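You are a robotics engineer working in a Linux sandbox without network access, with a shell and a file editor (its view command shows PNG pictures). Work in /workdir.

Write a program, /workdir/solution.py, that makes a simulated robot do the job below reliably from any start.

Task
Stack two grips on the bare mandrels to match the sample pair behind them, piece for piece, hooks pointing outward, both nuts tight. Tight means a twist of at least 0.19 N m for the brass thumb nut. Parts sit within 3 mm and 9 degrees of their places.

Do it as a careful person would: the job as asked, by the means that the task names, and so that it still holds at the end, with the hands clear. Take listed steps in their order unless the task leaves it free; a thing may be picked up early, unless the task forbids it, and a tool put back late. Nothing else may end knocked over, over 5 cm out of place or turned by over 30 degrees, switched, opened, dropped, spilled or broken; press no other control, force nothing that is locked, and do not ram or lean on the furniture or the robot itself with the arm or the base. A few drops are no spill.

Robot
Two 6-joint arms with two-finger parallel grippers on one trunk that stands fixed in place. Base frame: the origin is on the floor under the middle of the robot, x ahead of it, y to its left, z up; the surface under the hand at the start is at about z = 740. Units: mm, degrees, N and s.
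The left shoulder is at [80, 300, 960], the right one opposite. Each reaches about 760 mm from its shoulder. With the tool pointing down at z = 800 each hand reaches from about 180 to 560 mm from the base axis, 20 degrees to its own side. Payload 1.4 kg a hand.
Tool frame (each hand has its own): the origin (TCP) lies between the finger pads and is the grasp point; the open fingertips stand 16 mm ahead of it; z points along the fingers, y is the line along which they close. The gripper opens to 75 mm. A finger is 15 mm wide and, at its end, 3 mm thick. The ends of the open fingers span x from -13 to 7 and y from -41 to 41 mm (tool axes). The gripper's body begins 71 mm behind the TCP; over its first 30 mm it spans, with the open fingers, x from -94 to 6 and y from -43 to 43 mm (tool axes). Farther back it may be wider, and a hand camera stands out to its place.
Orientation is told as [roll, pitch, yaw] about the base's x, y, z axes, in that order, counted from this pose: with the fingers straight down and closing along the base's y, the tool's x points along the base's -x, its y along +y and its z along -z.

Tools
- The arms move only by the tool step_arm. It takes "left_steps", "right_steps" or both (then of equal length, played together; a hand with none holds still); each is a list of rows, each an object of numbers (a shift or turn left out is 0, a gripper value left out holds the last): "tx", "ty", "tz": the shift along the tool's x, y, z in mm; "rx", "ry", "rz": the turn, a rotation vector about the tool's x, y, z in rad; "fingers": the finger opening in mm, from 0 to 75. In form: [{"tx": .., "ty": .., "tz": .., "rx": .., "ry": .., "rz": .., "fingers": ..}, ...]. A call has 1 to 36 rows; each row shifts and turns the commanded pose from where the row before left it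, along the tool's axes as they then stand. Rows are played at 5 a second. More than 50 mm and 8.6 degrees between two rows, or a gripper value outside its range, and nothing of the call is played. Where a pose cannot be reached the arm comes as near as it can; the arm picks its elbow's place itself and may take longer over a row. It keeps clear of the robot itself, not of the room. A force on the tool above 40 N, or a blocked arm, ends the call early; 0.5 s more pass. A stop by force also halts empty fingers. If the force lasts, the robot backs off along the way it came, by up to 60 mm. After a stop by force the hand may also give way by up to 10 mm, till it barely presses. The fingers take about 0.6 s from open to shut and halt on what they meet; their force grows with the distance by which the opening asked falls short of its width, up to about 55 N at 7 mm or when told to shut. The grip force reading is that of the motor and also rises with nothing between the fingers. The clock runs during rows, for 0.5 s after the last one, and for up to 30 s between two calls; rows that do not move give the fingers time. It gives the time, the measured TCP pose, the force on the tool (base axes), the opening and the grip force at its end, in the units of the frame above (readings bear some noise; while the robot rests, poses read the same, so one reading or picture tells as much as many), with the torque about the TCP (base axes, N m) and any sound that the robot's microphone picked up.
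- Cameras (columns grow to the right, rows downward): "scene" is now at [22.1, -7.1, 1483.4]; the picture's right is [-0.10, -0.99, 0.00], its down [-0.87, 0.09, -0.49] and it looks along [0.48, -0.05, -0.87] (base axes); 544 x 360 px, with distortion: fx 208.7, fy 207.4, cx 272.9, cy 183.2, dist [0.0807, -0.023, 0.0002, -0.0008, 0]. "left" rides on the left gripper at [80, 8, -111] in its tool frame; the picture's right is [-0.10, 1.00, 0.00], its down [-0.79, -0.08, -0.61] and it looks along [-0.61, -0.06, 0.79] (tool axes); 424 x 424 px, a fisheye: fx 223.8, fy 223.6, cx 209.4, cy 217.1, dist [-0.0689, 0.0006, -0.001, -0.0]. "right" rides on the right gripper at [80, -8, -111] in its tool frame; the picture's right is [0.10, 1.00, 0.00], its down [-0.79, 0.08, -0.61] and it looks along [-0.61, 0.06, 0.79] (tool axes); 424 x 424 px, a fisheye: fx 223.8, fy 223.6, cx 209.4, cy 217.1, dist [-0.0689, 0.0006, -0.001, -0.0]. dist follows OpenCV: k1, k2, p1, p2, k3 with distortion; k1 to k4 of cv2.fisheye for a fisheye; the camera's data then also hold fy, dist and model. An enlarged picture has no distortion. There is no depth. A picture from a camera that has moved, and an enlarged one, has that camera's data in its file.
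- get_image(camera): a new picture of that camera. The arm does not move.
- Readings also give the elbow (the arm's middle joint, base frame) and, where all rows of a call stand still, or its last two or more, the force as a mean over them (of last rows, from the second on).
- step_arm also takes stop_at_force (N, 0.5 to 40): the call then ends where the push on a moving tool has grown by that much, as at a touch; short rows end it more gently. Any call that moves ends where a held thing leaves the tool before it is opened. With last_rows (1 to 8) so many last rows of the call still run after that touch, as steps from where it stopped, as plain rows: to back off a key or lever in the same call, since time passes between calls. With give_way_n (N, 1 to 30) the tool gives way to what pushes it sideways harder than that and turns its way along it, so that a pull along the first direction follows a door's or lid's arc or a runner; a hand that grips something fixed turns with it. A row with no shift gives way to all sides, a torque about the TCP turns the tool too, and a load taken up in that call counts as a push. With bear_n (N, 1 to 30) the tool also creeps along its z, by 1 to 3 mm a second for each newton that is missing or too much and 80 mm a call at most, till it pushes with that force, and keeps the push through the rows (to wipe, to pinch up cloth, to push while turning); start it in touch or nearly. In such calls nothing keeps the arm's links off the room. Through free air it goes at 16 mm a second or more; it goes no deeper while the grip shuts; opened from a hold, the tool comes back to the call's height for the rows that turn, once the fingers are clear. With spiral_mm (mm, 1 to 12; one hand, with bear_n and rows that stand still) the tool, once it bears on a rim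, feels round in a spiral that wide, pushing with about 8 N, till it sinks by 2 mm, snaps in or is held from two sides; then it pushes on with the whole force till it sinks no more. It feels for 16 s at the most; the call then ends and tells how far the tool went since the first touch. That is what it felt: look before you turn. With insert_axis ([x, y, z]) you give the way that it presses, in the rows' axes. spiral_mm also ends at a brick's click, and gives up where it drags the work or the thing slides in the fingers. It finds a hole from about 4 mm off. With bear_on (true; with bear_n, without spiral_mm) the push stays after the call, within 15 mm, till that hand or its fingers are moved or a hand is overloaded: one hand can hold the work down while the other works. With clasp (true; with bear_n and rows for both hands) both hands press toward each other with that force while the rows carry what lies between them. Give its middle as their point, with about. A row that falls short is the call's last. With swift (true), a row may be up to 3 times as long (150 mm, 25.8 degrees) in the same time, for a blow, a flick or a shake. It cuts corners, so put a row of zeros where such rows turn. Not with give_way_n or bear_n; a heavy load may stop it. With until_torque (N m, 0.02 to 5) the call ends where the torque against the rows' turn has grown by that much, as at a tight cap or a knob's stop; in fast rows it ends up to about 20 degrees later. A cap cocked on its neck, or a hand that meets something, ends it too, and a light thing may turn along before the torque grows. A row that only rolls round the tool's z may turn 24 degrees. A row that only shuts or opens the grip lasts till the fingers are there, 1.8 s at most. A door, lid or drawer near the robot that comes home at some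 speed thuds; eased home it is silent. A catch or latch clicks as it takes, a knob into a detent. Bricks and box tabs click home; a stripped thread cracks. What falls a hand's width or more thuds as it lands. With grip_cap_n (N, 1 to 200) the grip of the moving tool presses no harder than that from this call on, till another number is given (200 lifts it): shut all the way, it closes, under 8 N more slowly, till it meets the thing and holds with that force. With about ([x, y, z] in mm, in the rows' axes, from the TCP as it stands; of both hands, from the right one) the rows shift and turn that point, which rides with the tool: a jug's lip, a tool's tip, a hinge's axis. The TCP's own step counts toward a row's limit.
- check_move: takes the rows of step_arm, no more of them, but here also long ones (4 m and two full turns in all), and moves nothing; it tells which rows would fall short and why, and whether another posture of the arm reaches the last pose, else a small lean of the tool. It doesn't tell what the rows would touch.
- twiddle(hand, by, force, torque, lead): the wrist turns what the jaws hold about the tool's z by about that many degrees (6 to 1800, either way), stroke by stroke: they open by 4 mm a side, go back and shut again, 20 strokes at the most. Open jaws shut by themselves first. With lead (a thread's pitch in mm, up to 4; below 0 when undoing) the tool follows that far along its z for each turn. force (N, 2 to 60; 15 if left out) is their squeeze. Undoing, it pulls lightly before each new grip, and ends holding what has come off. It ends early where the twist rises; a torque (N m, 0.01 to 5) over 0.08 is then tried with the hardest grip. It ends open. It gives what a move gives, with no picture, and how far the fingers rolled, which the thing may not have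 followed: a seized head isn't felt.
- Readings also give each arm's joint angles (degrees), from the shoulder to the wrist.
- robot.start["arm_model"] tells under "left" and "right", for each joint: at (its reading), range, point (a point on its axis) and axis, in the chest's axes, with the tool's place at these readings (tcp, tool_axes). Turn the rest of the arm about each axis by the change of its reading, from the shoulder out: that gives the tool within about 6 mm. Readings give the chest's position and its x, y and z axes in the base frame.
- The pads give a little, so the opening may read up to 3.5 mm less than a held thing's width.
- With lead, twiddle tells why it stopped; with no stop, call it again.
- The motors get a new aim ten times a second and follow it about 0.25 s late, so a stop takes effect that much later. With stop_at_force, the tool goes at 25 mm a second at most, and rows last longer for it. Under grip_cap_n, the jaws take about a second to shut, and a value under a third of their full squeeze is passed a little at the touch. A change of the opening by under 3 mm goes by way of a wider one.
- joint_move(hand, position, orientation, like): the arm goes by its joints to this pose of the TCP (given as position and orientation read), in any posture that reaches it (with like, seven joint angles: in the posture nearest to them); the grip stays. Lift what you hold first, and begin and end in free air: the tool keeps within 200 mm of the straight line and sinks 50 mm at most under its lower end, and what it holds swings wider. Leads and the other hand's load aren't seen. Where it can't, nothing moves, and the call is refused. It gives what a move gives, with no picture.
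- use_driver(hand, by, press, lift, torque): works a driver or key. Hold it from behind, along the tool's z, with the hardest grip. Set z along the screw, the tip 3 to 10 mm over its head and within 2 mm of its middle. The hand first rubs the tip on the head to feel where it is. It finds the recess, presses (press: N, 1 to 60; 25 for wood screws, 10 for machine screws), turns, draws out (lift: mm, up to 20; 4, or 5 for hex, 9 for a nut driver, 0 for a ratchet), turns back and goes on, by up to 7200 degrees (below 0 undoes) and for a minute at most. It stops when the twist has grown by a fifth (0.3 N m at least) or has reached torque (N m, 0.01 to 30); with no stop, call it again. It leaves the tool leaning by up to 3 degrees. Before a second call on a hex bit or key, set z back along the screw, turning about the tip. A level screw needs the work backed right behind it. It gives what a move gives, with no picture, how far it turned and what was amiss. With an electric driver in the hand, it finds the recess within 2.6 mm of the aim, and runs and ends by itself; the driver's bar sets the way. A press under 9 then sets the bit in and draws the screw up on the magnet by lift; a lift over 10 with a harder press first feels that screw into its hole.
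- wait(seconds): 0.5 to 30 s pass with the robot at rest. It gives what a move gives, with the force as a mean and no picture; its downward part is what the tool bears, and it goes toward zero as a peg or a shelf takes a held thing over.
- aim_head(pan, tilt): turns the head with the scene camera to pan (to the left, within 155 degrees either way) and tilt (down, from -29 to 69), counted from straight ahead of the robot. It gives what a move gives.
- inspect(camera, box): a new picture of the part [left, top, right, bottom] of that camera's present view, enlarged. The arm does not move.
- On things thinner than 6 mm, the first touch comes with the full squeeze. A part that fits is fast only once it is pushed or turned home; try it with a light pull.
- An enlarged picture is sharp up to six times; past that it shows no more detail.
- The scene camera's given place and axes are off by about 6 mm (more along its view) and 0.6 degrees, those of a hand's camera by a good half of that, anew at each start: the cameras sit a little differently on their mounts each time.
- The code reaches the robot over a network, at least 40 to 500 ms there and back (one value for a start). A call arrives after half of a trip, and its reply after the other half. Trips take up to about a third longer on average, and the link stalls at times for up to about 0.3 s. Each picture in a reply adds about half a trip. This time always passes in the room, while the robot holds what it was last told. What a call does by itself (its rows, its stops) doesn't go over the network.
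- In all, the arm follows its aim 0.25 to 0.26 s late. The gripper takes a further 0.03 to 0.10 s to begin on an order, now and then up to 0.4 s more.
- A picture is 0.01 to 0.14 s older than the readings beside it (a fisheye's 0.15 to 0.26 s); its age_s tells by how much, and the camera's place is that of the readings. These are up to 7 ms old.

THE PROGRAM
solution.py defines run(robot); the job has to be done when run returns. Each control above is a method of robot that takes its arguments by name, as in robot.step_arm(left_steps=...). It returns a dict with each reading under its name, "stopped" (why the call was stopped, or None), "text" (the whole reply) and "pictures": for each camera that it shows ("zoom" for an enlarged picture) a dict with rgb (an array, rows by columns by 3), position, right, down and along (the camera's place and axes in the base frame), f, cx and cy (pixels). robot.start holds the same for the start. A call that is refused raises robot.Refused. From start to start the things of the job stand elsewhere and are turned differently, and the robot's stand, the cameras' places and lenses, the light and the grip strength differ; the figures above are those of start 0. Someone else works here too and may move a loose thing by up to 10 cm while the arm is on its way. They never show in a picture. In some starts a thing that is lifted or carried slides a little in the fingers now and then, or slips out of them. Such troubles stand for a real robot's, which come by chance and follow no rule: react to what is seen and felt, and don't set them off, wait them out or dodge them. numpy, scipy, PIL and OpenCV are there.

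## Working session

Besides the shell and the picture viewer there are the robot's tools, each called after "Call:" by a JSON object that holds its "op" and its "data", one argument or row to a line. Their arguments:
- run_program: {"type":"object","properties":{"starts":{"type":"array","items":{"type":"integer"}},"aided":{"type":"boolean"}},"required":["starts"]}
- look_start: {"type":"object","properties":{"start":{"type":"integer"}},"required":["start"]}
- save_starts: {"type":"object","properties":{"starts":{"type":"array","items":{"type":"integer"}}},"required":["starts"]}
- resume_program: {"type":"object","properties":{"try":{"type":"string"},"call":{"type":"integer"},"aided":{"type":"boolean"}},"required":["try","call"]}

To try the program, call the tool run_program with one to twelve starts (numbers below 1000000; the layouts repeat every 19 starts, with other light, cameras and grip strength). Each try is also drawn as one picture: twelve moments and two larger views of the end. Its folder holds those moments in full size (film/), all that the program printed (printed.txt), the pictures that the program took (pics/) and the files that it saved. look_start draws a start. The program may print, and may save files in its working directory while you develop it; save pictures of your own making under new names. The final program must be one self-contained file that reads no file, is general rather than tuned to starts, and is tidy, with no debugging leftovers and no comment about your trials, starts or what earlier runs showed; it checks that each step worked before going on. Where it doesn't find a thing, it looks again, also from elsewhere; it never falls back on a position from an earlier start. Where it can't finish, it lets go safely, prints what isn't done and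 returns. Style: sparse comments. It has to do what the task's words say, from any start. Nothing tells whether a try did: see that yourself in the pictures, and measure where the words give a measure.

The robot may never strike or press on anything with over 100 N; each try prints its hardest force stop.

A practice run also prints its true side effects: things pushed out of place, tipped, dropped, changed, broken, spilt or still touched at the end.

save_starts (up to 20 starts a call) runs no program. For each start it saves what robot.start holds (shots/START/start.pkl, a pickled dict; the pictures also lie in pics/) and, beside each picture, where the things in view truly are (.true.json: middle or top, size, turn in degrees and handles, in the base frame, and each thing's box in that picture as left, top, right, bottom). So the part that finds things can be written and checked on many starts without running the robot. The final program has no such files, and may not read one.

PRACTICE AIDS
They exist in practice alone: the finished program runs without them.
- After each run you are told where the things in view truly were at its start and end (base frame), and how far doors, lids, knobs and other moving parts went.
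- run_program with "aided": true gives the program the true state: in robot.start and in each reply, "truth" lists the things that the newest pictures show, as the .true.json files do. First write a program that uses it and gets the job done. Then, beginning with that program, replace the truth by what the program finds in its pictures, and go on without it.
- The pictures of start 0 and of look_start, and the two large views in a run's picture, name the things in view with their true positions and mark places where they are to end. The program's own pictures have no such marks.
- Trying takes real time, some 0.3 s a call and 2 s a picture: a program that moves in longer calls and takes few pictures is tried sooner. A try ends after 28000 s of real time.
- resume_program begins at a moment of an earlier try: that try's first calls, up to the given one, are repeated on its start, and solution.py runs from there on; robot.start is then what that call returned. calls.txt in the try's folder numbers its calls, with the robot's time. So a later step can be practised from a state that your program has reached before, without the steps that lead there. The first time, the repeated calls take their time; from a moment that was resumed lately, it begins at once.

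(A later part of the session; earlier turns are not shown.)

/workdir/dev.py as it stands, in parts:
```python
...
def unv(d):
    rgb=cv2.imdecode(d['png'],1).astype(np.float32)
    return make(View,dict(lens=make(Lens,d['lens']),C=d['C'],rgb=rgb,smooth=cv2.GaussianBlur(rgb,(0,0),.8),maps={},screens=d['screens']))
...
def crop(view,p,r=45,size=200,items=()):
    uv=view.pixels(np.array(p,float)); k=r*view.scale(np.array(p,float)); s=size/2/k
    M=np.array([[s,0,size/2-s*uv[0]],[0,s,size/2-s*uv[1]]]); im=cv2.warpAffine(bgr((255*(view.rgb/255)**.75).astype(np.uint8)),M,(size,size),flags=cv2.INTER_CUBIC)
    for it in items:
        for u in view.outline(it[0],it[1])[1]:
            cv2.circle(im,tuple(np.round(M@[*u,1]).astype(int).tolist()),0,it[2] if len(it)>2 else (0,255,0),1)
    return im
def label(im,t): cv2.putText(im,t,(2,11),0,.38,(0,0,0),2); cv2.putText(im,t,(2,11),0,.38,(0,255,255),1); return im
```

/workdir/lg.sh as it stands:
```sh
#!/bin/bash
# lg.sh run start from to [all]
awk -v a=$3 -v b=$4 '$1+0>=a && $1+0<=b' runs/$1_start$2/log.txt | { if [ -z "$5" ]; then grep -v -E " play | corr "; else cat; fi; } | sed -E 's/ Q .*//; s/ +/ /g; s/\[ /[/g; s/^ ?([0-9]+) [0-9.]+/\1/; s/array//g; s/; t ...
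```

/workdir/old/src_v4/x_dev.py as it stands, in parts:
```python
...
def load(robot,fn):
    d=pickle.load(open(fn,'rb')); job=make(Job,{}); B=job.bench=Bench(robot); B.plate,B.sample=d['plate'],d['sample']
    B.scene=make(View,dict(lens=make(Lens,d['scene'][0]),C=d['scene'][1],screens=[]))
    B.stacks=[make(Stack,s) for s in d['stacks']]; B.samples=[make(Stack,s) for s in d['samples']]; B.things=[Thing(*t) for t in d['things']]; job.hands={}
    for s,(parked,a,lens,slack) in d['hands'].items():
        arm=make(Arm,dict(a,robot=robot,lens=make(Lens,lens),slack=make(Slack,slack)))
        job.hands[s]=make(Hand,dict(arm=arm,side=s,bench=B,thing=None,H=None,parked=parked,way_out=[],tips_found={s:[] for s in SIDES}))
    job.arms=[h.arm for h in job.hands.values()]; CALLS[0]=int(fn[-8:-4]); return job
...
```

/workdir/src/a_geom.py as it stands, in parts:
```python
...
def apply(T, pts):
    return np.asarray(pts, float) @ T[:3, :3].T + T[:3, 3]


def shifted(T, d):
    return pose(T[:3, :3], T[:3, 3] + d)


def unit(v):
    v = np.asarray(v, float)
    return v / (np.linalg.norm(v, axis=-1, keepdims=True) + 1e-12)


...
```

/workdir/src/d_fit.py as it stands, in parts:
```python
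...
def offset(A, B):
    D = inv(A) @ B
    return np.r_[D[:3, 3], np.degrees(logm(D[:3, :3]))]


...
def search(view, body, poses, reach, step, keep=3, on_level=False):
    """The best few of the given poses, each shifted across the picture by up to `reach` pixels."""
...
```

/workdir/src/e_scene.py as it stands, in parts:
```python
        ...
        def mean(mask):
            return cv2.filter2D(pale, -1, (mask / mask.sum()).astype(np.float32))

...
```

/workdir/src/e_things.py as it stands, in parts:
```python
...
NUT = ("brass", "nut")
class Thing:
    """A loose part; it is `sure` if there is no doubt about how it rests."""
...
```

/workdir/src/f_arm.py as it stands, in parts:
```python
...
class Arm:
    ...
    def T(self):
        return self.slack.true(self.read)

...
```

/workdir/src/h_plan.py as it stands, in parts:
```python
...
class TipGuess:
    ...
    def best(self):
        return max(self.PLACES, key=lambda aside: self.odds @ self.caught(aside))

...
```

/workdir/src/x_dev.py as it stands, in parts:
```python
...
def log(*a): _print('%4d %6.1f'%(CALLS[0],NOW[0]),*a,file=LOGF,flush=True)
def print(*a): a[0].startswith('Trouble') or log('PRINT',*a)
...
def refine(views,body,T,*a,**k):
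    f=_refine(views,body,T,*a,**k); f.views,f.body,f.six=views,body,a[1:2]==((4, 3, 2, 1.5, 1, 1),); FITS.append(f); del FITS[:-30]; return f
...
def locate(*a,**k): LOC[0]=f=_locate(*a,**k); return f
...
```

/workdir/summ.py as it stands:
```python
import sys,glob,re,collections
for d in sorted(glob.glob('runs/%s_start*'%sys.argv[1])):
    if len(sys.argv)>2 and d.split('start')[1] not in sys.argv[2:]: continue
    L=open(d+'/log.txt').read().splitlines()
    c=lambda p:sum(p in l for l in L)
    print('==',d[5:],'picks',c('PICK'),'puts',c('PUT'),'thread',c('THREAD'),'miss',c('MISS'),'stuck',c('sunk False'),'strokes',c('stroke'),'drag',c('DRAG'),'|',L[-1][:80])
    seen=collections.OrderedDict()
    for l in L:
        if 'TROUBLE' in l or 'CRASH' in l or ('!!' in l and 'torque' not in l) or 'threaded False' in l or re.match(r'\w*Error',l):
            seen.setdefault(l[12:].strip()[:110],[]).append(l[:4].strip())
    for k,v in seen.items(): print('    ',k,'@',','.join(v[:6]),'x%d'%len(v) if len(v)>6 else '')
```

```bash
cd /workdir; python3 summ.py 034; for s in 56 57 62 63 64 65 66 67 68 69; do echo $s $(grep -h TWIST runs/034_start$s/log.txt | awk '{printf "%s ",$4}') $(grep -E "LOOKS|PRINT" runs/034_start$s/log.txt | cut -c12-); done
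```

```text
== 034_start56 picks 25 puts 7 thread 17 miss 3 stuck 0 strokes 35 drag 0 |  903 1738.5 END real 1453 [(9, True), (8, True)]
     TROUBLE the pale short block is not where it was @ 177 
== 034_start57 picks 28 puts 10 thread 18 miss 5 stuck 0 strokes 34 drag 0 | 1250 1881.4 END real 1639 [(9, True), (8, True)]
     !! None stopped in row 9 (right hand): the held thing left the tool; the commanded pose is now the measured on @ 817 
     TROUBLE the right arm stopped: stopped in row 9 (right hand): the held thing left the tool; the commanded pose @ 817 
== 034_start62 picks 30 puts 9 thread 17 miss 8 stuck 0 strokes 38 drag 3 | 1056 2078.8 END real 1796 [(9, True), (8, True)]
     TROUBLE the pale pommel is not where it was @ 408 
     !! None stopped in row 1 (left hand): the held thing left the tool; the commanded pose is now the measured one @ 978 
== 034_start63 picks 31 puts 10 thread 18 miss 8 stuck 0 strokes 37 drag 2 | 1043 2016.0 END real 1717 [(9, True), (8, True)]
     TROUBLE the steel ferrule is not where it was @ 31 
     TROUBLE the black ring is not between the fingers @ 654 
     threaded False @ 741 
     !! None stopped in row 1 (left hand): the held thing left the tool; the commanded pose is now the measured one @ 1000 
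== 034_start64 picks 25 puts 8 thread 17 miss 2 stuck 0 strokes 33 drag 0 |  885 1828.9 END real 1437 [(9, True), (8, True)]
== 034_start65 picks 28 puts 10 thread 17 miss 5 stuck 0 strokes 33 drag 0 |  951 2028.6 END real 1712 [(9, True), (8, True)]
     TROUBLE the black ring is not where it was @ 63 
== 034_start66 picks 27 puts 9 thread 17 miss 4 stuck 0 strokes 36 drag 0 |  933 1710.0 END real 1435 [(9, True), (8, True)]
== 034_start67 picks 28 puts 10 thread 17 miss 1 stuck 0 strokes 36 drag 0 |  997 2103.3 END real 1838 [(9, True), (8, True)]
     TROUBLE the black ring is not where it was @ 63 
     TROUBLE the brass nut is not on its mandrel @ 798 
== 034_start68 picks 25 puts 7 thread 17 miss 3 stuck 0 strokes 34 drag 0 |  931 1953.5 END real 1605 [(9, True), (8, True)]
     !! None stopped in row 1 (right hand): the held thing left the tool; the commanded pose is now the measured on @ 870 
== 034_start69 picks 27 puts 10 thread 17 miss 0 stuck 0 strokes 36 drag 0 |  903 1806.4 END real 1516 [(9, True), (8, True)]
56 0.63 0.67 0.61 0.59 0.62 0.63 LOOKS RIGHT True LOOKS RIGHT True
57 0.57 0.56 0.56 0.52 0.54 0.52 LOOKS RIGHT True LOOKS RIGHT True
62 0.64 0.69 0.60 0.34 0.10 0.60 0.65 0.63 LOOKS RIGHT True LOOKS RIGHT True
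63 0.60 0.64 0.59 0.56 0.14 0.49 0.64 0.60 LOOKS RIGHT True LOOKS RIGHT True
64 0.63 0.62 0.64 0.63 0.51 0.55 LOOKS RIGHT True LOOKS RIGHT True
65 0.64 0.52 0.57 0.61 0.57 0.56 LOOKS RIGHT True LOOKS RIGHT True
66 0.63 0.61 0.59 0.48 0.64 0.51 LOOKS RIGHT True LOOKS RIGHT True
67 0.61 0.68 0.53 0.54 0.57 0.56 LOOKS RIGHT True LOOKS RIGHT True
68 0.53 0.64 0.63 0.63 0.66 0.33 0.60 0.60 0.62 LOOKS RIGHT True LOOKS RIGHT True
69 0.65 0.53 0.59 0.55 0.55 0.64 LOOKS RIGHT True LOOKS RIGHT True
```

View /workdir/runs/034_start57/film.png

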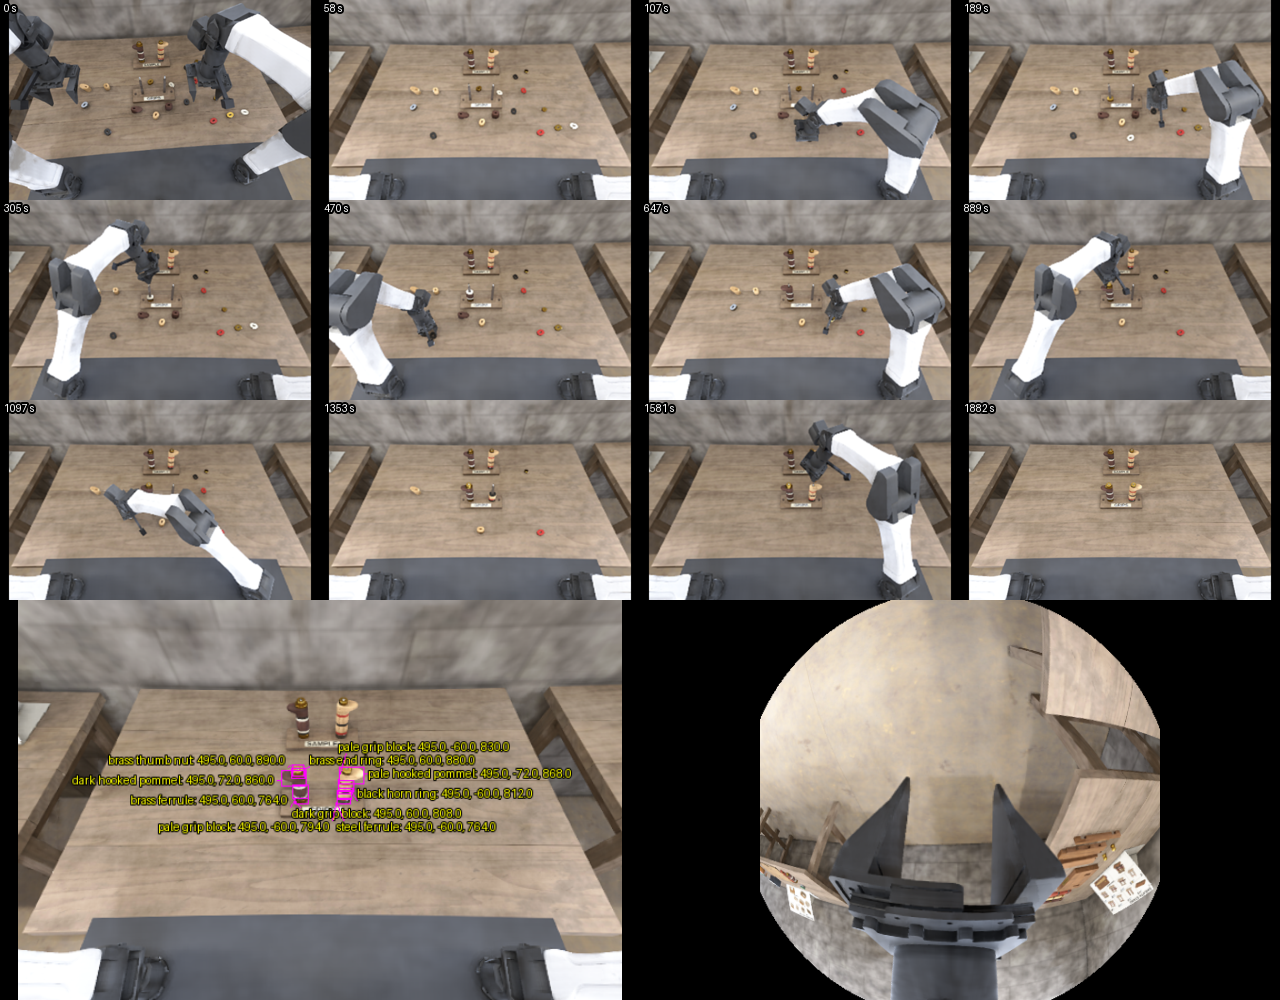

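```bash
cd /workdir && W=130 ./lg.sh 034 63 636 662; echo ...; W=130 ./lg.sh 034 63 700 760; echo; W=130 ./lg.sh 034 67 780 815
```

```text
637 held 0.56 moved [-0.3 -0. -0.1 -0. 0. -0.2] d0177
638 fixture True 0.55 (first 0.55 n1) off [-0.2 -0.7 -0.3 -0. -0. 0. ] ['d0178', 'd0179']
640 caught True [-2.7 0. -9.9]
641 sunk True [-2.9 -0.5 -37.9]
642 sunk True [-2.5 0.3 -70.4]
642 let go [504.4 14.3 829.6]
645 piece ('white', 'ring') gain 23 0.57 d0180
645 threaded True
645 STEP real 1182 [5, 8]
645 PICK left black ring [747.9 200.8] 48 (300, 51, 3.0, -7) 10 way (([-14.5, 3.1, 12. ]), ([-42.1, 9.1, 34.9]))
647 see black ring True 0.70 tilt 1 off [1.5 1.7 2. 0.4 -0.5 -1.6] -> [0.6 1.6 -1.5] d0181
649 see black ring True 0.77 tilt 1 off [-1.1 0.3 1.4 0.4 -0.4 -0.6] -> [-1.5 0.1 -0.6] d0182
654 TROUBLE the black ring is not between the fingers
655 let go [698. 210.7 763.7]
...
700 held 0.72 moved [-0.5 0.2 0.3 -0. 0.1 0.1] d0192
701 fixture True 0.55 (first 0.55 n1) off [-0.2 -0.1 -0.2 -0.1 0.3 0.2] ['d0193', 'd0194']
701 aside [-2.2 -0.2]
703 held 0.76 moved [0.2 -0.4 -0.4 -0. 0. 0. ] d0195
704 fixture True 0.55 (first 0.55 n1) off [-1.3 -1.1 0. -0. 0. -0.2] ['d0196', 'd0197']
709 caught True [-1.2 -0.3 -14.3]
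710 sunk True [-2. 0.1 -37.7]
711 sunk True [-1.3 -0.4 -62.1]
711 let go [505.1 15.5 837.9]
714 piece ('black', 'ring') gain 26 0.59 d0198
714 threaded True
714 STEP real 1310 [6, 8]
714 PICK left dark pommel [450.9 333.4] -73 (0, 20, 7.0, 0) 10 way (([0., 0., 12.]), ([0. , 0. , 52.7]))
716 see dark pommel True 0.62 tilt 1 off [-1.6 1.9 0.6 -0.2 0.8 -2.2] -> [-1.3 1.5 -2.2] d0199
718 see dark pommel True 0.52 tilt 0 off [0.5 -0.1 -0.1 -0.2 0.1 -0. ] -> [0.5 -0.1 -0. ] d0200
723 held 0.69 moved [0.2 -0.3 -0. -0.3 -0.3 0.4] d0201
723 PUT dark pommel
725 held 0.60 moved [-0.7 1.2 0.6 0.5 0. 0.1] d0202
727 let go [383.7 158.7 741.1]
729 put at [383.7 158.7] tilt 0 True
729 STEP real 1328 [6, 8]
730 PICK right dark pommel [383.7 158.7] 30 (0, 35, 7.0, 0) 10 way (([0., 0., 12.]), ([0. , 0. , 53.2]))
733 see dark pommel True 0.60 tilt 0 off [-0.3 -0.5 1.4 -0. 0.2 -0.7] -> [-0.4 -0.5 -0.7] d0203
735 see dark pommel True 0.56 tilt 0 off [-1.1 -0.1 0.1 -0.1 0. -0.1] -> [-1.1 -0.1 -0.1] d0204
741 held 0.28 moved [0.9 -0.9 -5.1 -2. -10.5 0.3] d0205
741 THREAD dark pommel left
741 threaded False
741 PUT dark pommel
743 held 0.41 moved [-3.8 -2.3 -6.8 -4.1 30.3 1.7] d0206
745 held 0.69 moved [8. 1.4 -7.6 -0.9 -19.1 -3.7] d0207
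747 held 0.70 moved [-0. 0.2 -0. 0.3 -1.2 0.5] d0208
749 let go [317.1 119. 741.2]
751 put at [317.1 119. ] tilt 0 True
751 STEP real 1351 [6, 8]
751 PICK right dark pommel [317.1 119. ] 60 (0, 35, 7.0, 0) 10 way (([0., 0., 12.]), ([0. , 0. , 53.2]))
753 see dark pommel True 0.61 tilt 0 off [1.5 0.4 1.2 -0. 0.1 -0.4] -> [1.2 0.3 -0.4] d0209
755 see dark pommel True 0.58 tilt 0 off [-1.2 1.1 0.6 -0.2 0.1 -0.2] -> [-1.1 1. -0.2] d0210

781 see brass nut True 0.59 tilt 0 off [0.2 0.1 -0.4 -0.2 -0. 0. ] -> [0.2 0.1 0. ] d0213
786 held 0.63 moved [0.6 -0.7 0.1 0.1 -0.1 0. ] d0214
786 THREAD brass nut left
788 held 0.66 moved [0.2 -0.1 0.4 -0.3 0.1 0. ] d0215
789 fixture True 0.45 (first 0.45 n5) off [1.5 0.1 0.4 -0.6 -0.2 0. ] ['d0216', 'd0217']
789 aside [-1. -0.5]
791 held 0.64 moved [-0.4 0.3 -0.4 -0.1 0. -0. ] d0218
792 fixture True 0.45 (first 0.45 n5) off [0.2 0.5 -0. -0.2 -0.1 -0. ] ['d0219', 'd0220']
794 caught True [-1.3 -0.3 -9.8]
795 sunk True [-1.6 -0.3 -10.3]
795 let go [502.1 110.3 889.7]
798 piece ('brass', 'nut') gain -5 0.39 d0221
798 TROUBLE the brass nut is not on its mandrel
799 let go None
807 SURVEY 0 missing [('brass', 'nut')] [] TRUTH []
807 take up False 24 []
807 piece ('brass', 'nut') gain 0 0.00 d0223
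807 take up False 24 []
807 piece ('brass', 'nut') gain 0 0.69 d0225
807 take up False 24 []
807 piece ('brass', 'nut') gain 0 0.00 d0227
807 take up False 24 []
807 piece ('brass', 'nut') gain 0 0.58 d0229
807 take up False 24 [('brass nut', 626, 141, 13)]
807 piece ('brass', 'nut') gain 40 0.65 d0231
807 take up False 24 [('brass nut', 626, 141, 13)]
807 piece ('brass', 'nut') gain 9 0.58 d0233
810 take up False 24 [('brass nut', 626, 141, 13), ('brass nut', 649, 45, 8, 'tilt 91')]
810 piece ('brass', 'nut') gain 32 0.54 d0235
812 take up False 24 [('brass nut', 626, 141, 13), ('brass nut', 649, 45, 8, 'tilt 91')]
812 piece ('brass', 'nut') gain 0 0.53 d0237
```

```bash
cd /workdir && for s in 56 57 62 63 64 65 66 67 68 69; do echo $s $(awk '/THREAD/{t=$4" "$5" "$6" "$7} /MISS/{m[t" @"]++; if(!(t in f)){f[t]=$1}; c[t]++} END{for(k in c) printf "%s@%s:%d | ",k,f[k],c[k]}' runs/034_start$s/log.txt); done; grep -h "first" runs/034_start*/log.txt | grep -v " n1)" | awk '{d=$5-$7; if(d>0.03) print $1,$5,$7}' | tr '\n' ';'; grep -h "first" runs/034_start*/log.txt | grep -v " n1)" | wc -l;  grep -h "first" runs/034_start*/log.txt | wc -l
```

```text
56 brass nut right @315:3 |
57 brass nut right @1106:1 | brass nut left @629:1 | brass ring left @582:1 | dark long block left@270:2 |
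62 brass nut right @486:3 | pale short block right@275:1 | red ring right @379:2 | dark long block left@228:1 | black ring left @150:1 |
63 brass nut right @303:3 | black ring right @150:1 | brass nut left @842:2 | black ring left @532:2 |
64 steel ferrule right @127:1 | brass nut left @400:1 |
65 pale short block right@220:1 | steel ferrule right @167:1 | dark pommel left @734:1 | pale pommel right @538:2 |
66 brass nut right @314:2 | pale short block right@121:1 | dark pommel left @702:1 |
67 brass ferrule left @51:1 |
68 black ring right @364:1 | steel ferrule right @281:1 | brass ring left @446:1 |
69
23 0.55 0.20;37 0.56 0.31;17 0.46 0.22;123 0.38 0.35;17 0.55 0.31;25 0.53 0.36;17 0.51 0.34;25 0.52 0.24;17 0.54 0.30;17 0.53 0.30;25 0.52 0.24;17 0.52 0.22;25 0.57 0.29;76
459
```

```bash
cd /workdir && python3 mont.py v/m.png 4 0.9 runs/034_start67/d02{20,21}.jpg runs/034_start63/d0{182,205,206,207}.jpg runs/034_start62/d00{01,02}.jpg; W=150 ./lg.sh 034 63 645 654 all; W=130 ./lg.sh 034 67 812 860 | grep -v "take up" | cut -c1-70 | tr '\n' ';'
```

```text
645 piece ('white', 'ring') gain 23 0.57 d0180
645 threaded True
645 STEP real 1182 [5, 8]
645 PICK left black ring [747.9 200.8] 48 (300, 51, 3.0, -7) 10 way (([-14.5, 3.1, 12. ]), ([-42.1, 9.1, 34.9]))
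646 play l 17 T [691.2 210.8 799.1] lag [-0.5 -2.1 6.1] [-0.2 -0.3 -0.6] F [2.4 -0.8 0. ] Mz -0.03 w 55.8
647 see black ring True 0.70 tilt 1 off [1.5 1.7 2. 0.4 -0.5 -1.6] -> [0.6 1.6 -1.5] d0181
648 play l 4 T [719. 208.1 769.6] lag [0.9 -1.9 4.1] [-0.1 -0.1 0.1] F [-15. 2.4 3.1] Mz -0.01 w 55.8
648 corr [0.3 -1.1 -0.5]
649 see black ring True 0.77 tilt 1 off [-1.1 0.3 1.4 0.4 -0.4 -0.6] -> [-1.5 0.1 -0.6] d0182
650 play l 5 T [729.7 204.3 755. ] lag [-0.8 1.4 0.3] [0.1 0.4 0.5] F [3.6 -0.7 0. ] Mz 0.04 w 55.8
650 corr [-2.3 -0.5 -3.1]
651 play l 1 T [732.3 205.7 759.3] lag [-0.8 0.2 -1. ] [0.3 -0. 0.1] F [2.5 -0.6 -0.8] Mz 0.06 w 55.8
651 corr [0.3 0.8 1.2]
652 play l 1 T [732.6 205. 758.5] lag [-0.5 -0.5 -1.7] [0.2 0.4 -0.2] F [-0.5 0.5 0. ] Mz -0.03 w 0.1
653 play l 1 T [732.7 205. 758.8] lag [-0.4 -0.5 -1.4] [0.2 0.4 -0.2] F [2.7 -0.4 0.1] Mz 0.00 w 0.1
654 play l 7 T [689.1 213.7 784.6] lag [-1. -1.4 -8.4] [0.1 -0.3 -0.2] F [1.4 -0.2 -2.2] Mz 0.01 w 0.1
654 TROUBLE the black ring is not between the fingers
812 piece ('brass', 'nut') gain 0 0.53 d0237;816 piece ('brass', 'nut') gain 0 0.59 d0239;820 piece ('brass', 'nut') gain 25 0.54 d0241;822 piece ('brass', 'nut') gain 0 0.56 d0243;826 piece ('brass', 'nut') gain 0 0.58 d0245;830 piece ('brass', 'nut') gain 0 0.54 d0247;834 piece ('brass', 'nut') gain 0 0.58 d0249;838 piece ('brass', 'nut') gain 0 0.32 d0251;842 piece ('brass', 'nut') gain 0 0.61 d0253;844 piece ('brass', 'nut') gain 0 0.54 d0255;848 piece ('brass', 'nut') gain 0 0.00 d0257;852 piece ('brass', 'nut') gain 0 0.00 d0259;856 piece ('brass', 'nut') gain 0 0.00 d0261;858 piece ('brass', 'nut') gain 0 0.00 d0263;
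```

View /workdir/v/m.png

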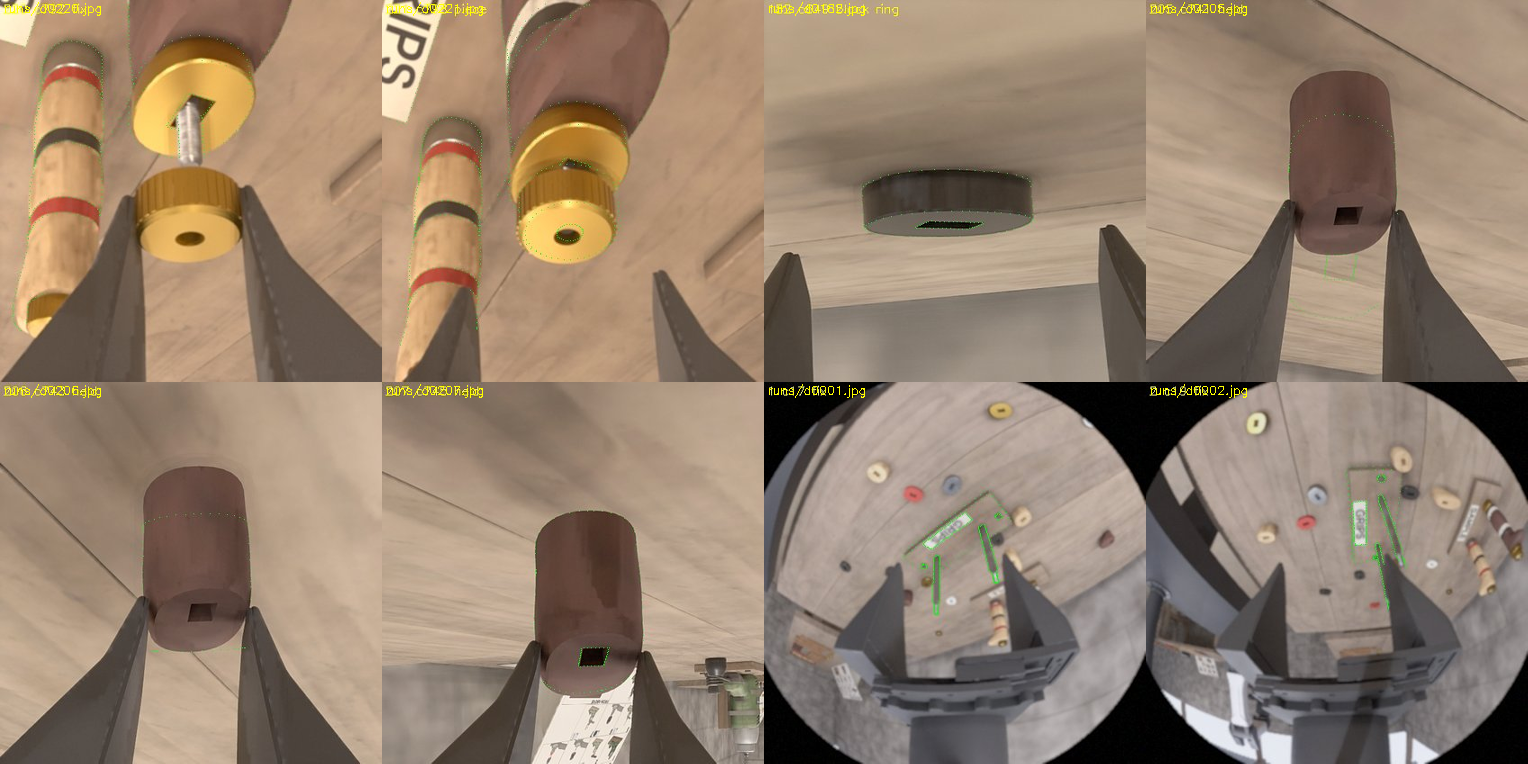

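```bash
cd /workdir && python3 - <<'E'
import glob,re,collections
S=collections.defaultdict(lambda:[0,0,0]); 
for f in sorted(glob.glob('runs/03[0-4]_start*/log.txt')+glob.glob('runs/029_start*/log.txt')):
    if '033_start57' in f: continue
    L=[l for l in open(f).read().splitlines() if ' play ' not in l and ' corr ' not in l]
    for i,l in enumerate(L):
        m=re.search(r'PICK (\w+) (.*?) \[.*\((\d+), (\d+), ([\d.]+), (-?\d+)\)',l)
        if not m or 'TUMBLE' in l: continue
        nx=[]
        for k in L[i+1:i+8]:
            if 'STEP' in k: break
            nx.append(k)
            if 'held' in k or 'TROUBLE' in k: break
        if not nx: continue
        last=nx[-1]; name=m.group(2); ang,lean,along=int(m.group(3)),int(m.group(4)),int(m.group(6))
        skew=abs((ang+90)%180-90); shape=name.split()[-1]
        if shape=='nut': skew=-1
        key=('>=44' if lean>=44 else '<44',shape if shape in('ring','nut') else 'tall',skew,along)
        if 'not between' in last: S[key][1]+=1
        elif ' held ' in last:
            S[key][0]+=1
            mv=[float(x) for x in re.search(r'moved \[(.*?)\]',last).group(1).split()] if 'moved' in last else [0]*6
            S[key][2]+= max(map(abs,mv[:3]))>4
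for k in sorted(S): print(k,'ok %d lost %d slid %d'%tuple(S[k]))
E
grep -h -A12 DRAG runs/034_start*/log.txt | grep -E "DRAG|see " | cut -c1-140; grep -h " held " runs/034_start*/log.txt | awk '$3=="held"{print $4}' | sort -n | head -20 | tr '\n' ' '
```

```text
('<44', 'nut', -1, 0) ok 87 lost 0 slid 4
('<44', 'ring', 0, 0) ok 318 lost 0 slid 0
('<44', 'ring', 0, 4) ok 4 lost 0 slid 0
('<44', 'ring', 15, 0) ok 6 lost 0 slid 0
('<44', 'ring', 30, 0) ok 9 lost 0 slid 0
('<44', 'ring', 45, 0) ok 4 lost 0 slid 0
('<44', 'ring', 60, 0) ok 1 lost 1 slid 0
('<44', 'ring', 60, 4) ok 1 lost 0 slid 0
('<44', 'ring', 75, 4) ok 1 lost 0 slid 0
('<44', 'ring', 90, 0) ok 7 lost 0 slid 0
('<44', 'tall', 0, 0) ok 363 lost 0 slid 4
('<44', 'tall', 15, 0) ok 15 lost 0 slid 1
('<44', 'tall', 30, 0) ok 7 lost 0 slid 0
('<44', 'tall', 45, 0) ok 1 lost 0 slid 0
('<44', 'tall', 75, 0) ok 5 lost 0 slid 0
('<44', 'tall', 90, 0) ok 13 lost 0 slid 1
('>=44', 'nut', -1, 0) ok 6 lost 0 slid 0
('>=44', 'ring', 0, 0) ok 7 lost 0 slid 0
('>=44', 'ring', 15, 0) ok 6 lost 0 slid 1
('>=44', 'ring', 30, 0) ok 6 lost 1 slid 0
('>=44', 'ring', 45, 0) ok 2 lost 0 slid 0
('>=44', 'ring', 60, -7) ok 0 lost 1 slid 0
('>=44', 'ring', 60, 0) ok 4 lost 0 slid 0
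('>=44', 'ring', 75, 0) ok 1 lost 0 slid 0
('>=44', 'ring', 90, 0) ok 6 lost 0 slid 0
('>=44', 'tall', 0, -4) ok 1 lost 0 slid 0
('>=44', 'tall', 0, 0) ok 5 lost 0 slid 0
('>=44', 'tall', 15, 0) ok 4 lost 0 slid 0
('>=44', 'tall', 30, 0) ok 2 lost 0 slid 0
('>=44', 'tall', 45, 0) ok 2 lost 0 slid 0
('>=44', 'tall', 60, 0) ok 1 lost 0 slid 0
('>=44', 'tall', 75, 0) ok 1 lost 0 slid 1
('>=44', 'tall', 90, 0) ok 5 lost 0 slid 0
 809 1596.8 DRAG right brass nut [ 789.1 -354.   760.3] [ 719.1 -354.   760.3]
 812 1605.2    see brass nut True 0.64  tilt 0 off [ 0.1  3.   3.4 -0.2 -0.1  0. ] -> [-1.   2.4 -0. ] d0232
 819 1621.4 DRAG right brass nut [ 751.8 -352.1  771.1] [ 681.8 -352.1  771.1]
 821 1627.9    see brass nut True 0.76 ANY (0.43) tilt 0 off [  6.6 -26.8   7.9 -12.9 -16.7 -78. ] -> [  7.1 -27.3 -78. ] d0234
 827 1641.8    see brass nut True 0.71 ANY (0.69) tilt 0 off [42.1 -3.7  1.2 -0.3 -0.3 -1.5] -> [42.1 -3.7 -1.5] d0235
 827 1641.8 DRAG right brass nut [ 756.  -358.3  763.6] [ 686.  -358.3  763.6]
 829 1647.4    see brass nut True 0.71  tilt 1 off [ 0.4  0.7  1.9 -0.5 -0.3 -0. ] -> [-0.3  0.7 -0.1] d0236
 663 1278.9 DRAG left black ring [755.7 205.7 759.6] [685.7 205.7 759.6]
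 666 1320.2    see black ring True 0.70  tilt 0 off [-2.5 -0.7 -0.1  0.2 -0.2 -0.2] -> [-2.1 -0.6 -0.3] d0183
 672 1334.1    see black ring True 0.68  tilt 1 off [13.3 -8.3  0.4  0.6 -0.1  6.3] -> [13.3 -8.4  6.3] d0184
 799 1554.8 DRAG right brass nut [ 769.2 -330.7  763.6] [ 699.2 -330.7  763.6]
 801 1562.0    see brass nut True 0.62  tilt 0 off [-4.9 -4.2  2.9 -0.2 -0.2  0. ] -> [-4.8 -3.6  0. ] d0229
 807 1575.7    see brass nut True 0.69  tilt 0 off [20.7 -0.2  1.3 -0.2  0.  -0. ] -> [20.6 -0.2 -0. ] d0230
0.28 0.37 0.37 0.37 0.38 0.38 0.39 0.39 0.39 0.41 0.41 0.41 0.41 0.42 0.42 0.42 0.42 0.42 0.42 0.43 
```

```bash
cd /workdir && export OMP_NUM_THREADS=1 && cat > k57.py <<'E'
from dev import *
import time,re
out=[]
for d in sorted(glob.glob('runs/03[234]_start*')):
    if d.endswith('033_start57'): continue
    for l in open(d+'/log.txt'):
        w=l.split()
        if len(w)>3 and w[2]=='held' and float(w[3])<0.45:
            try: h=pickle.load(open(d+'/k%04d_held.pkl'%int(w[0]),'rb'))
            except Exception: continue
            view=unv(h['view']); th=Thing(h['kind'],np.eye(4)); body=th.body; T=h['T']@h['H0']; H=h['H0']
            old=refine([view],body,h['T']@h['H'],(1,1,1,1,1,1),(1,1))
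            spin=0.1 if th.kind==NUT else 4
            ray=unit(T[:3,3]-view.C[:3,3]); best=old; t=time.time()
            turns=[a*H[1,:3] for a in range(-60,61,12) if a]
            for dd in (0,-12,12):
                f=locate(view,body,shifted(T,dd*ray),(14,14,14,30,30,3*spin),28,turns)
                if f.merit>best.merit: best=f; bd=dd
            if best.merit>1.15*old.merit+1:
                print(d[5:],w[0],th.name,'old %.2f/%.0f new %.2f/%.0f'%(old.score,old.merit,best.score,best.merit),bd,offset(old.T,best.T),'%.1fs'%(time.time()-t),flush=True)
                out.append(label(crop(view,apply(best.T,body.points.mean(0)),40,220,[(body,old.T,(0,0,255)),(body,best.T)]),d[5:]+' '+w[0]))
            else: print('.',end='')
while len(out)%7: out.append(out[0]*0)
cv2.imwrite('v/m.png',np.vstack([np.hstack(out[i:i+7]) for i in range(0,len(out),7)]))
E
timeout 560 python3 k57.py
```

```text
...........032_start53 1464 pale pommel old 0.41/13 new 0.44/17 -12 [ 1.16 -0.02  0.25  0.17 -2.14  1.45] 0.5s
...............032_start54 372 steel ferrule old 0.44/15 new 0.51/21 12 [-1.7  -2.16 -1.42 -7.57  5.29 -2.24] 0.3s
........033_start59 670 pale pommel old 0.08/-14 new 0.32/6 0 [ 13.15   2.    -6.68 -14.12 -25.33  -0.35] 0.3s
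033_start59 672 pale pommel old 0.11/-11 new 0.39/11 0 [ -3.34 -30.14 -19.28 -16.23 -29.7   -1.63] 0.4s
.033_start59 690 pale pommel old 0.39/12 new 0.44/16 12 [-5.04 -0.15 -2.35  0.12  0.94  1.81] 0.3s
.033_start60 43 pale pommel old 0.08/-16 new 0.32/5 -12 [ 6.8   6.27 13.85 10.95 22.38  0.03] 0.4s
033_start60 46 pale pommel old 0.05/-18 new 0.29/3 0 [ 5.78  6.94 14.78 14.63 19.61 -2.21] 0.4s
...033_start62 659 white ring old 0.42/14 new 0.64/28 12 [-10.74  -6.58  19.63   5.86  -6.53   0.75] 0.3s
....034_start57 1051 pale pommel old 0.37/11 new 0.43/16 0 [-2.21  0.26 -0.2   0.33  1.54 -0.31] 0.3s
...034_start62 670 white ring old 0.44/14 new 0.65/23 -12 [ 24.08 -26.4    8.88  11.67 -21.33   0.7 ] 0.3s
..034_start63 741 dark pommel old 0.29/3 new 0.44/15 12 [ -1.23  -0.97 -15.11  -5.1   13.2   -0.5 ] 0.4s
034_start63 743 dark pommel old 0.41/7 new 0.44/17 12 [ 10.14   0.04  -9.38  -0.44 -25.24  -2.85] 0.4s
...................034_start69 42 white ring old 0.41/13 new 0.63/24 0 [-1.62  9.22 33.    4.94 24.35 -0.58] 0.3s
.
```

View /workdir/v/m.png

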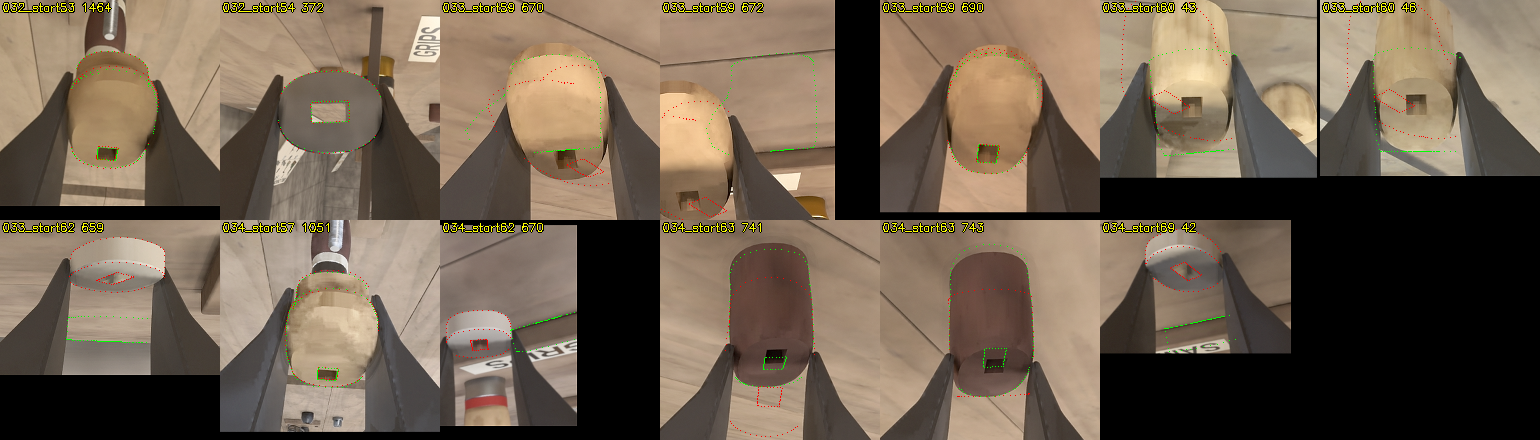

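```bash
cd /workdir && W=130 ./lg.sh 034 62 660 690; W=130 ./lg.sh 034 69 36 56
```

```text
660 PICK left white ring [386.6 -12.1] 150 (180, 35, 3.0, 0) 10 way (([0., 0., 12.]), ([0. , 0. , 33.2]))
663 see white ring True 0.55 tilt 1 off [-0.8 2.2 -1. -0.1 -0.6 3.4] -> [-0.6 2.1 3.4] d0184
665 see white ring True 0.46 tilt 0 off [0.3 0.4 0.1 -0.1 -0.5 0.8] -> [0.3 0.4 0.8] d0185
670 held 0.44 moved [-0.1 0.6 -0.1 -0.2 -0.4 -0.5] d0186
670 THREAD white ring left
672 held 0.50 moved [-0.6 0.4 -0.2 0.2 0.1 -0.5] d0187
673 fixture True 0.46 (first 0.46 n1) off [-0.2 -0.4 0.9 -0.3 -0.1 0. ] ['d0188', 'd0189']
673 aside [-1.5 -0.8]
675 held 0.52 moved [0.2 -0.1 0.2 0.1 0.3 0.1] d0190
676 fixture True 0.44 (first 0.44 n5) off [0.6 -1.6 -0.3 -0.4 -0.2 -0. ] ['d0191', 'd0192']
680 caught True [-2. 0.2 -14.6]
681 sunk True [-3.1 0.5 -37. ]
682 sunk True [-1.5 -0.5 -70.2]
682 let go [498.9 45. 829.8]
685 piece ('white', 'ring') gain 23 0.51 d0193
685 threaded True
685 STEP real 1303 [5, 8]
685 PICK left black ring [463.6 -200.6] 103 (180, 40, 3.0, 0) 10 way (([0., 0., 12.]), ([0. , 0. , 33.6]))
687 see black ring True 0.61 tilt 1 off [-2.1 -0.7 0.5 -0.1 -0.6 0.8] -> [-1.9 -0.5 0.8] d0194
689 see black ring True 0.58 tilt 0 off [0.4 0.3 1. -0.2 -0.2 0.3] -> [0.5 0.4 0.3] d0195
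37 see white ring True 0.46 tilt 0 off [-0.3 0.4 0.9 0.1 -0. -0.2] -> [-0.3 0.4 -0.2] d0015
42 held 0.42 moved [0.8 -0. 0.4 0.2 0.2 -0.3] d0016
42 PUT white ring
44 held 0.55 moved [-0.4 -1. -0.1 0.4 -0.6 -1.4] d0017
46 let go [278.6 -74.2 742.2]
48 put at [278.6 -74.2] tilt 0 True
48 STEP real 323 [0, 0]
48 PICK left brass ferrule [384.9 13.4] 113 (180, 35, 4.5, 0) 10 way (([0., 0., 12.]), ([0. , 0. , 39.7]))
50 see brass ferrule True 0.51 tilt 0 off [-6.5 0.5 0.6 -0.1 0.2 0.3] -> [-4.6 0.5 0.2] d0018
53 see brass ferrule True 0.50 tilt 0 off [0.3 1.6 -0.3 -0.3 0.2 -0.8] -> [0.4 1.6 -0.8] d0019
```

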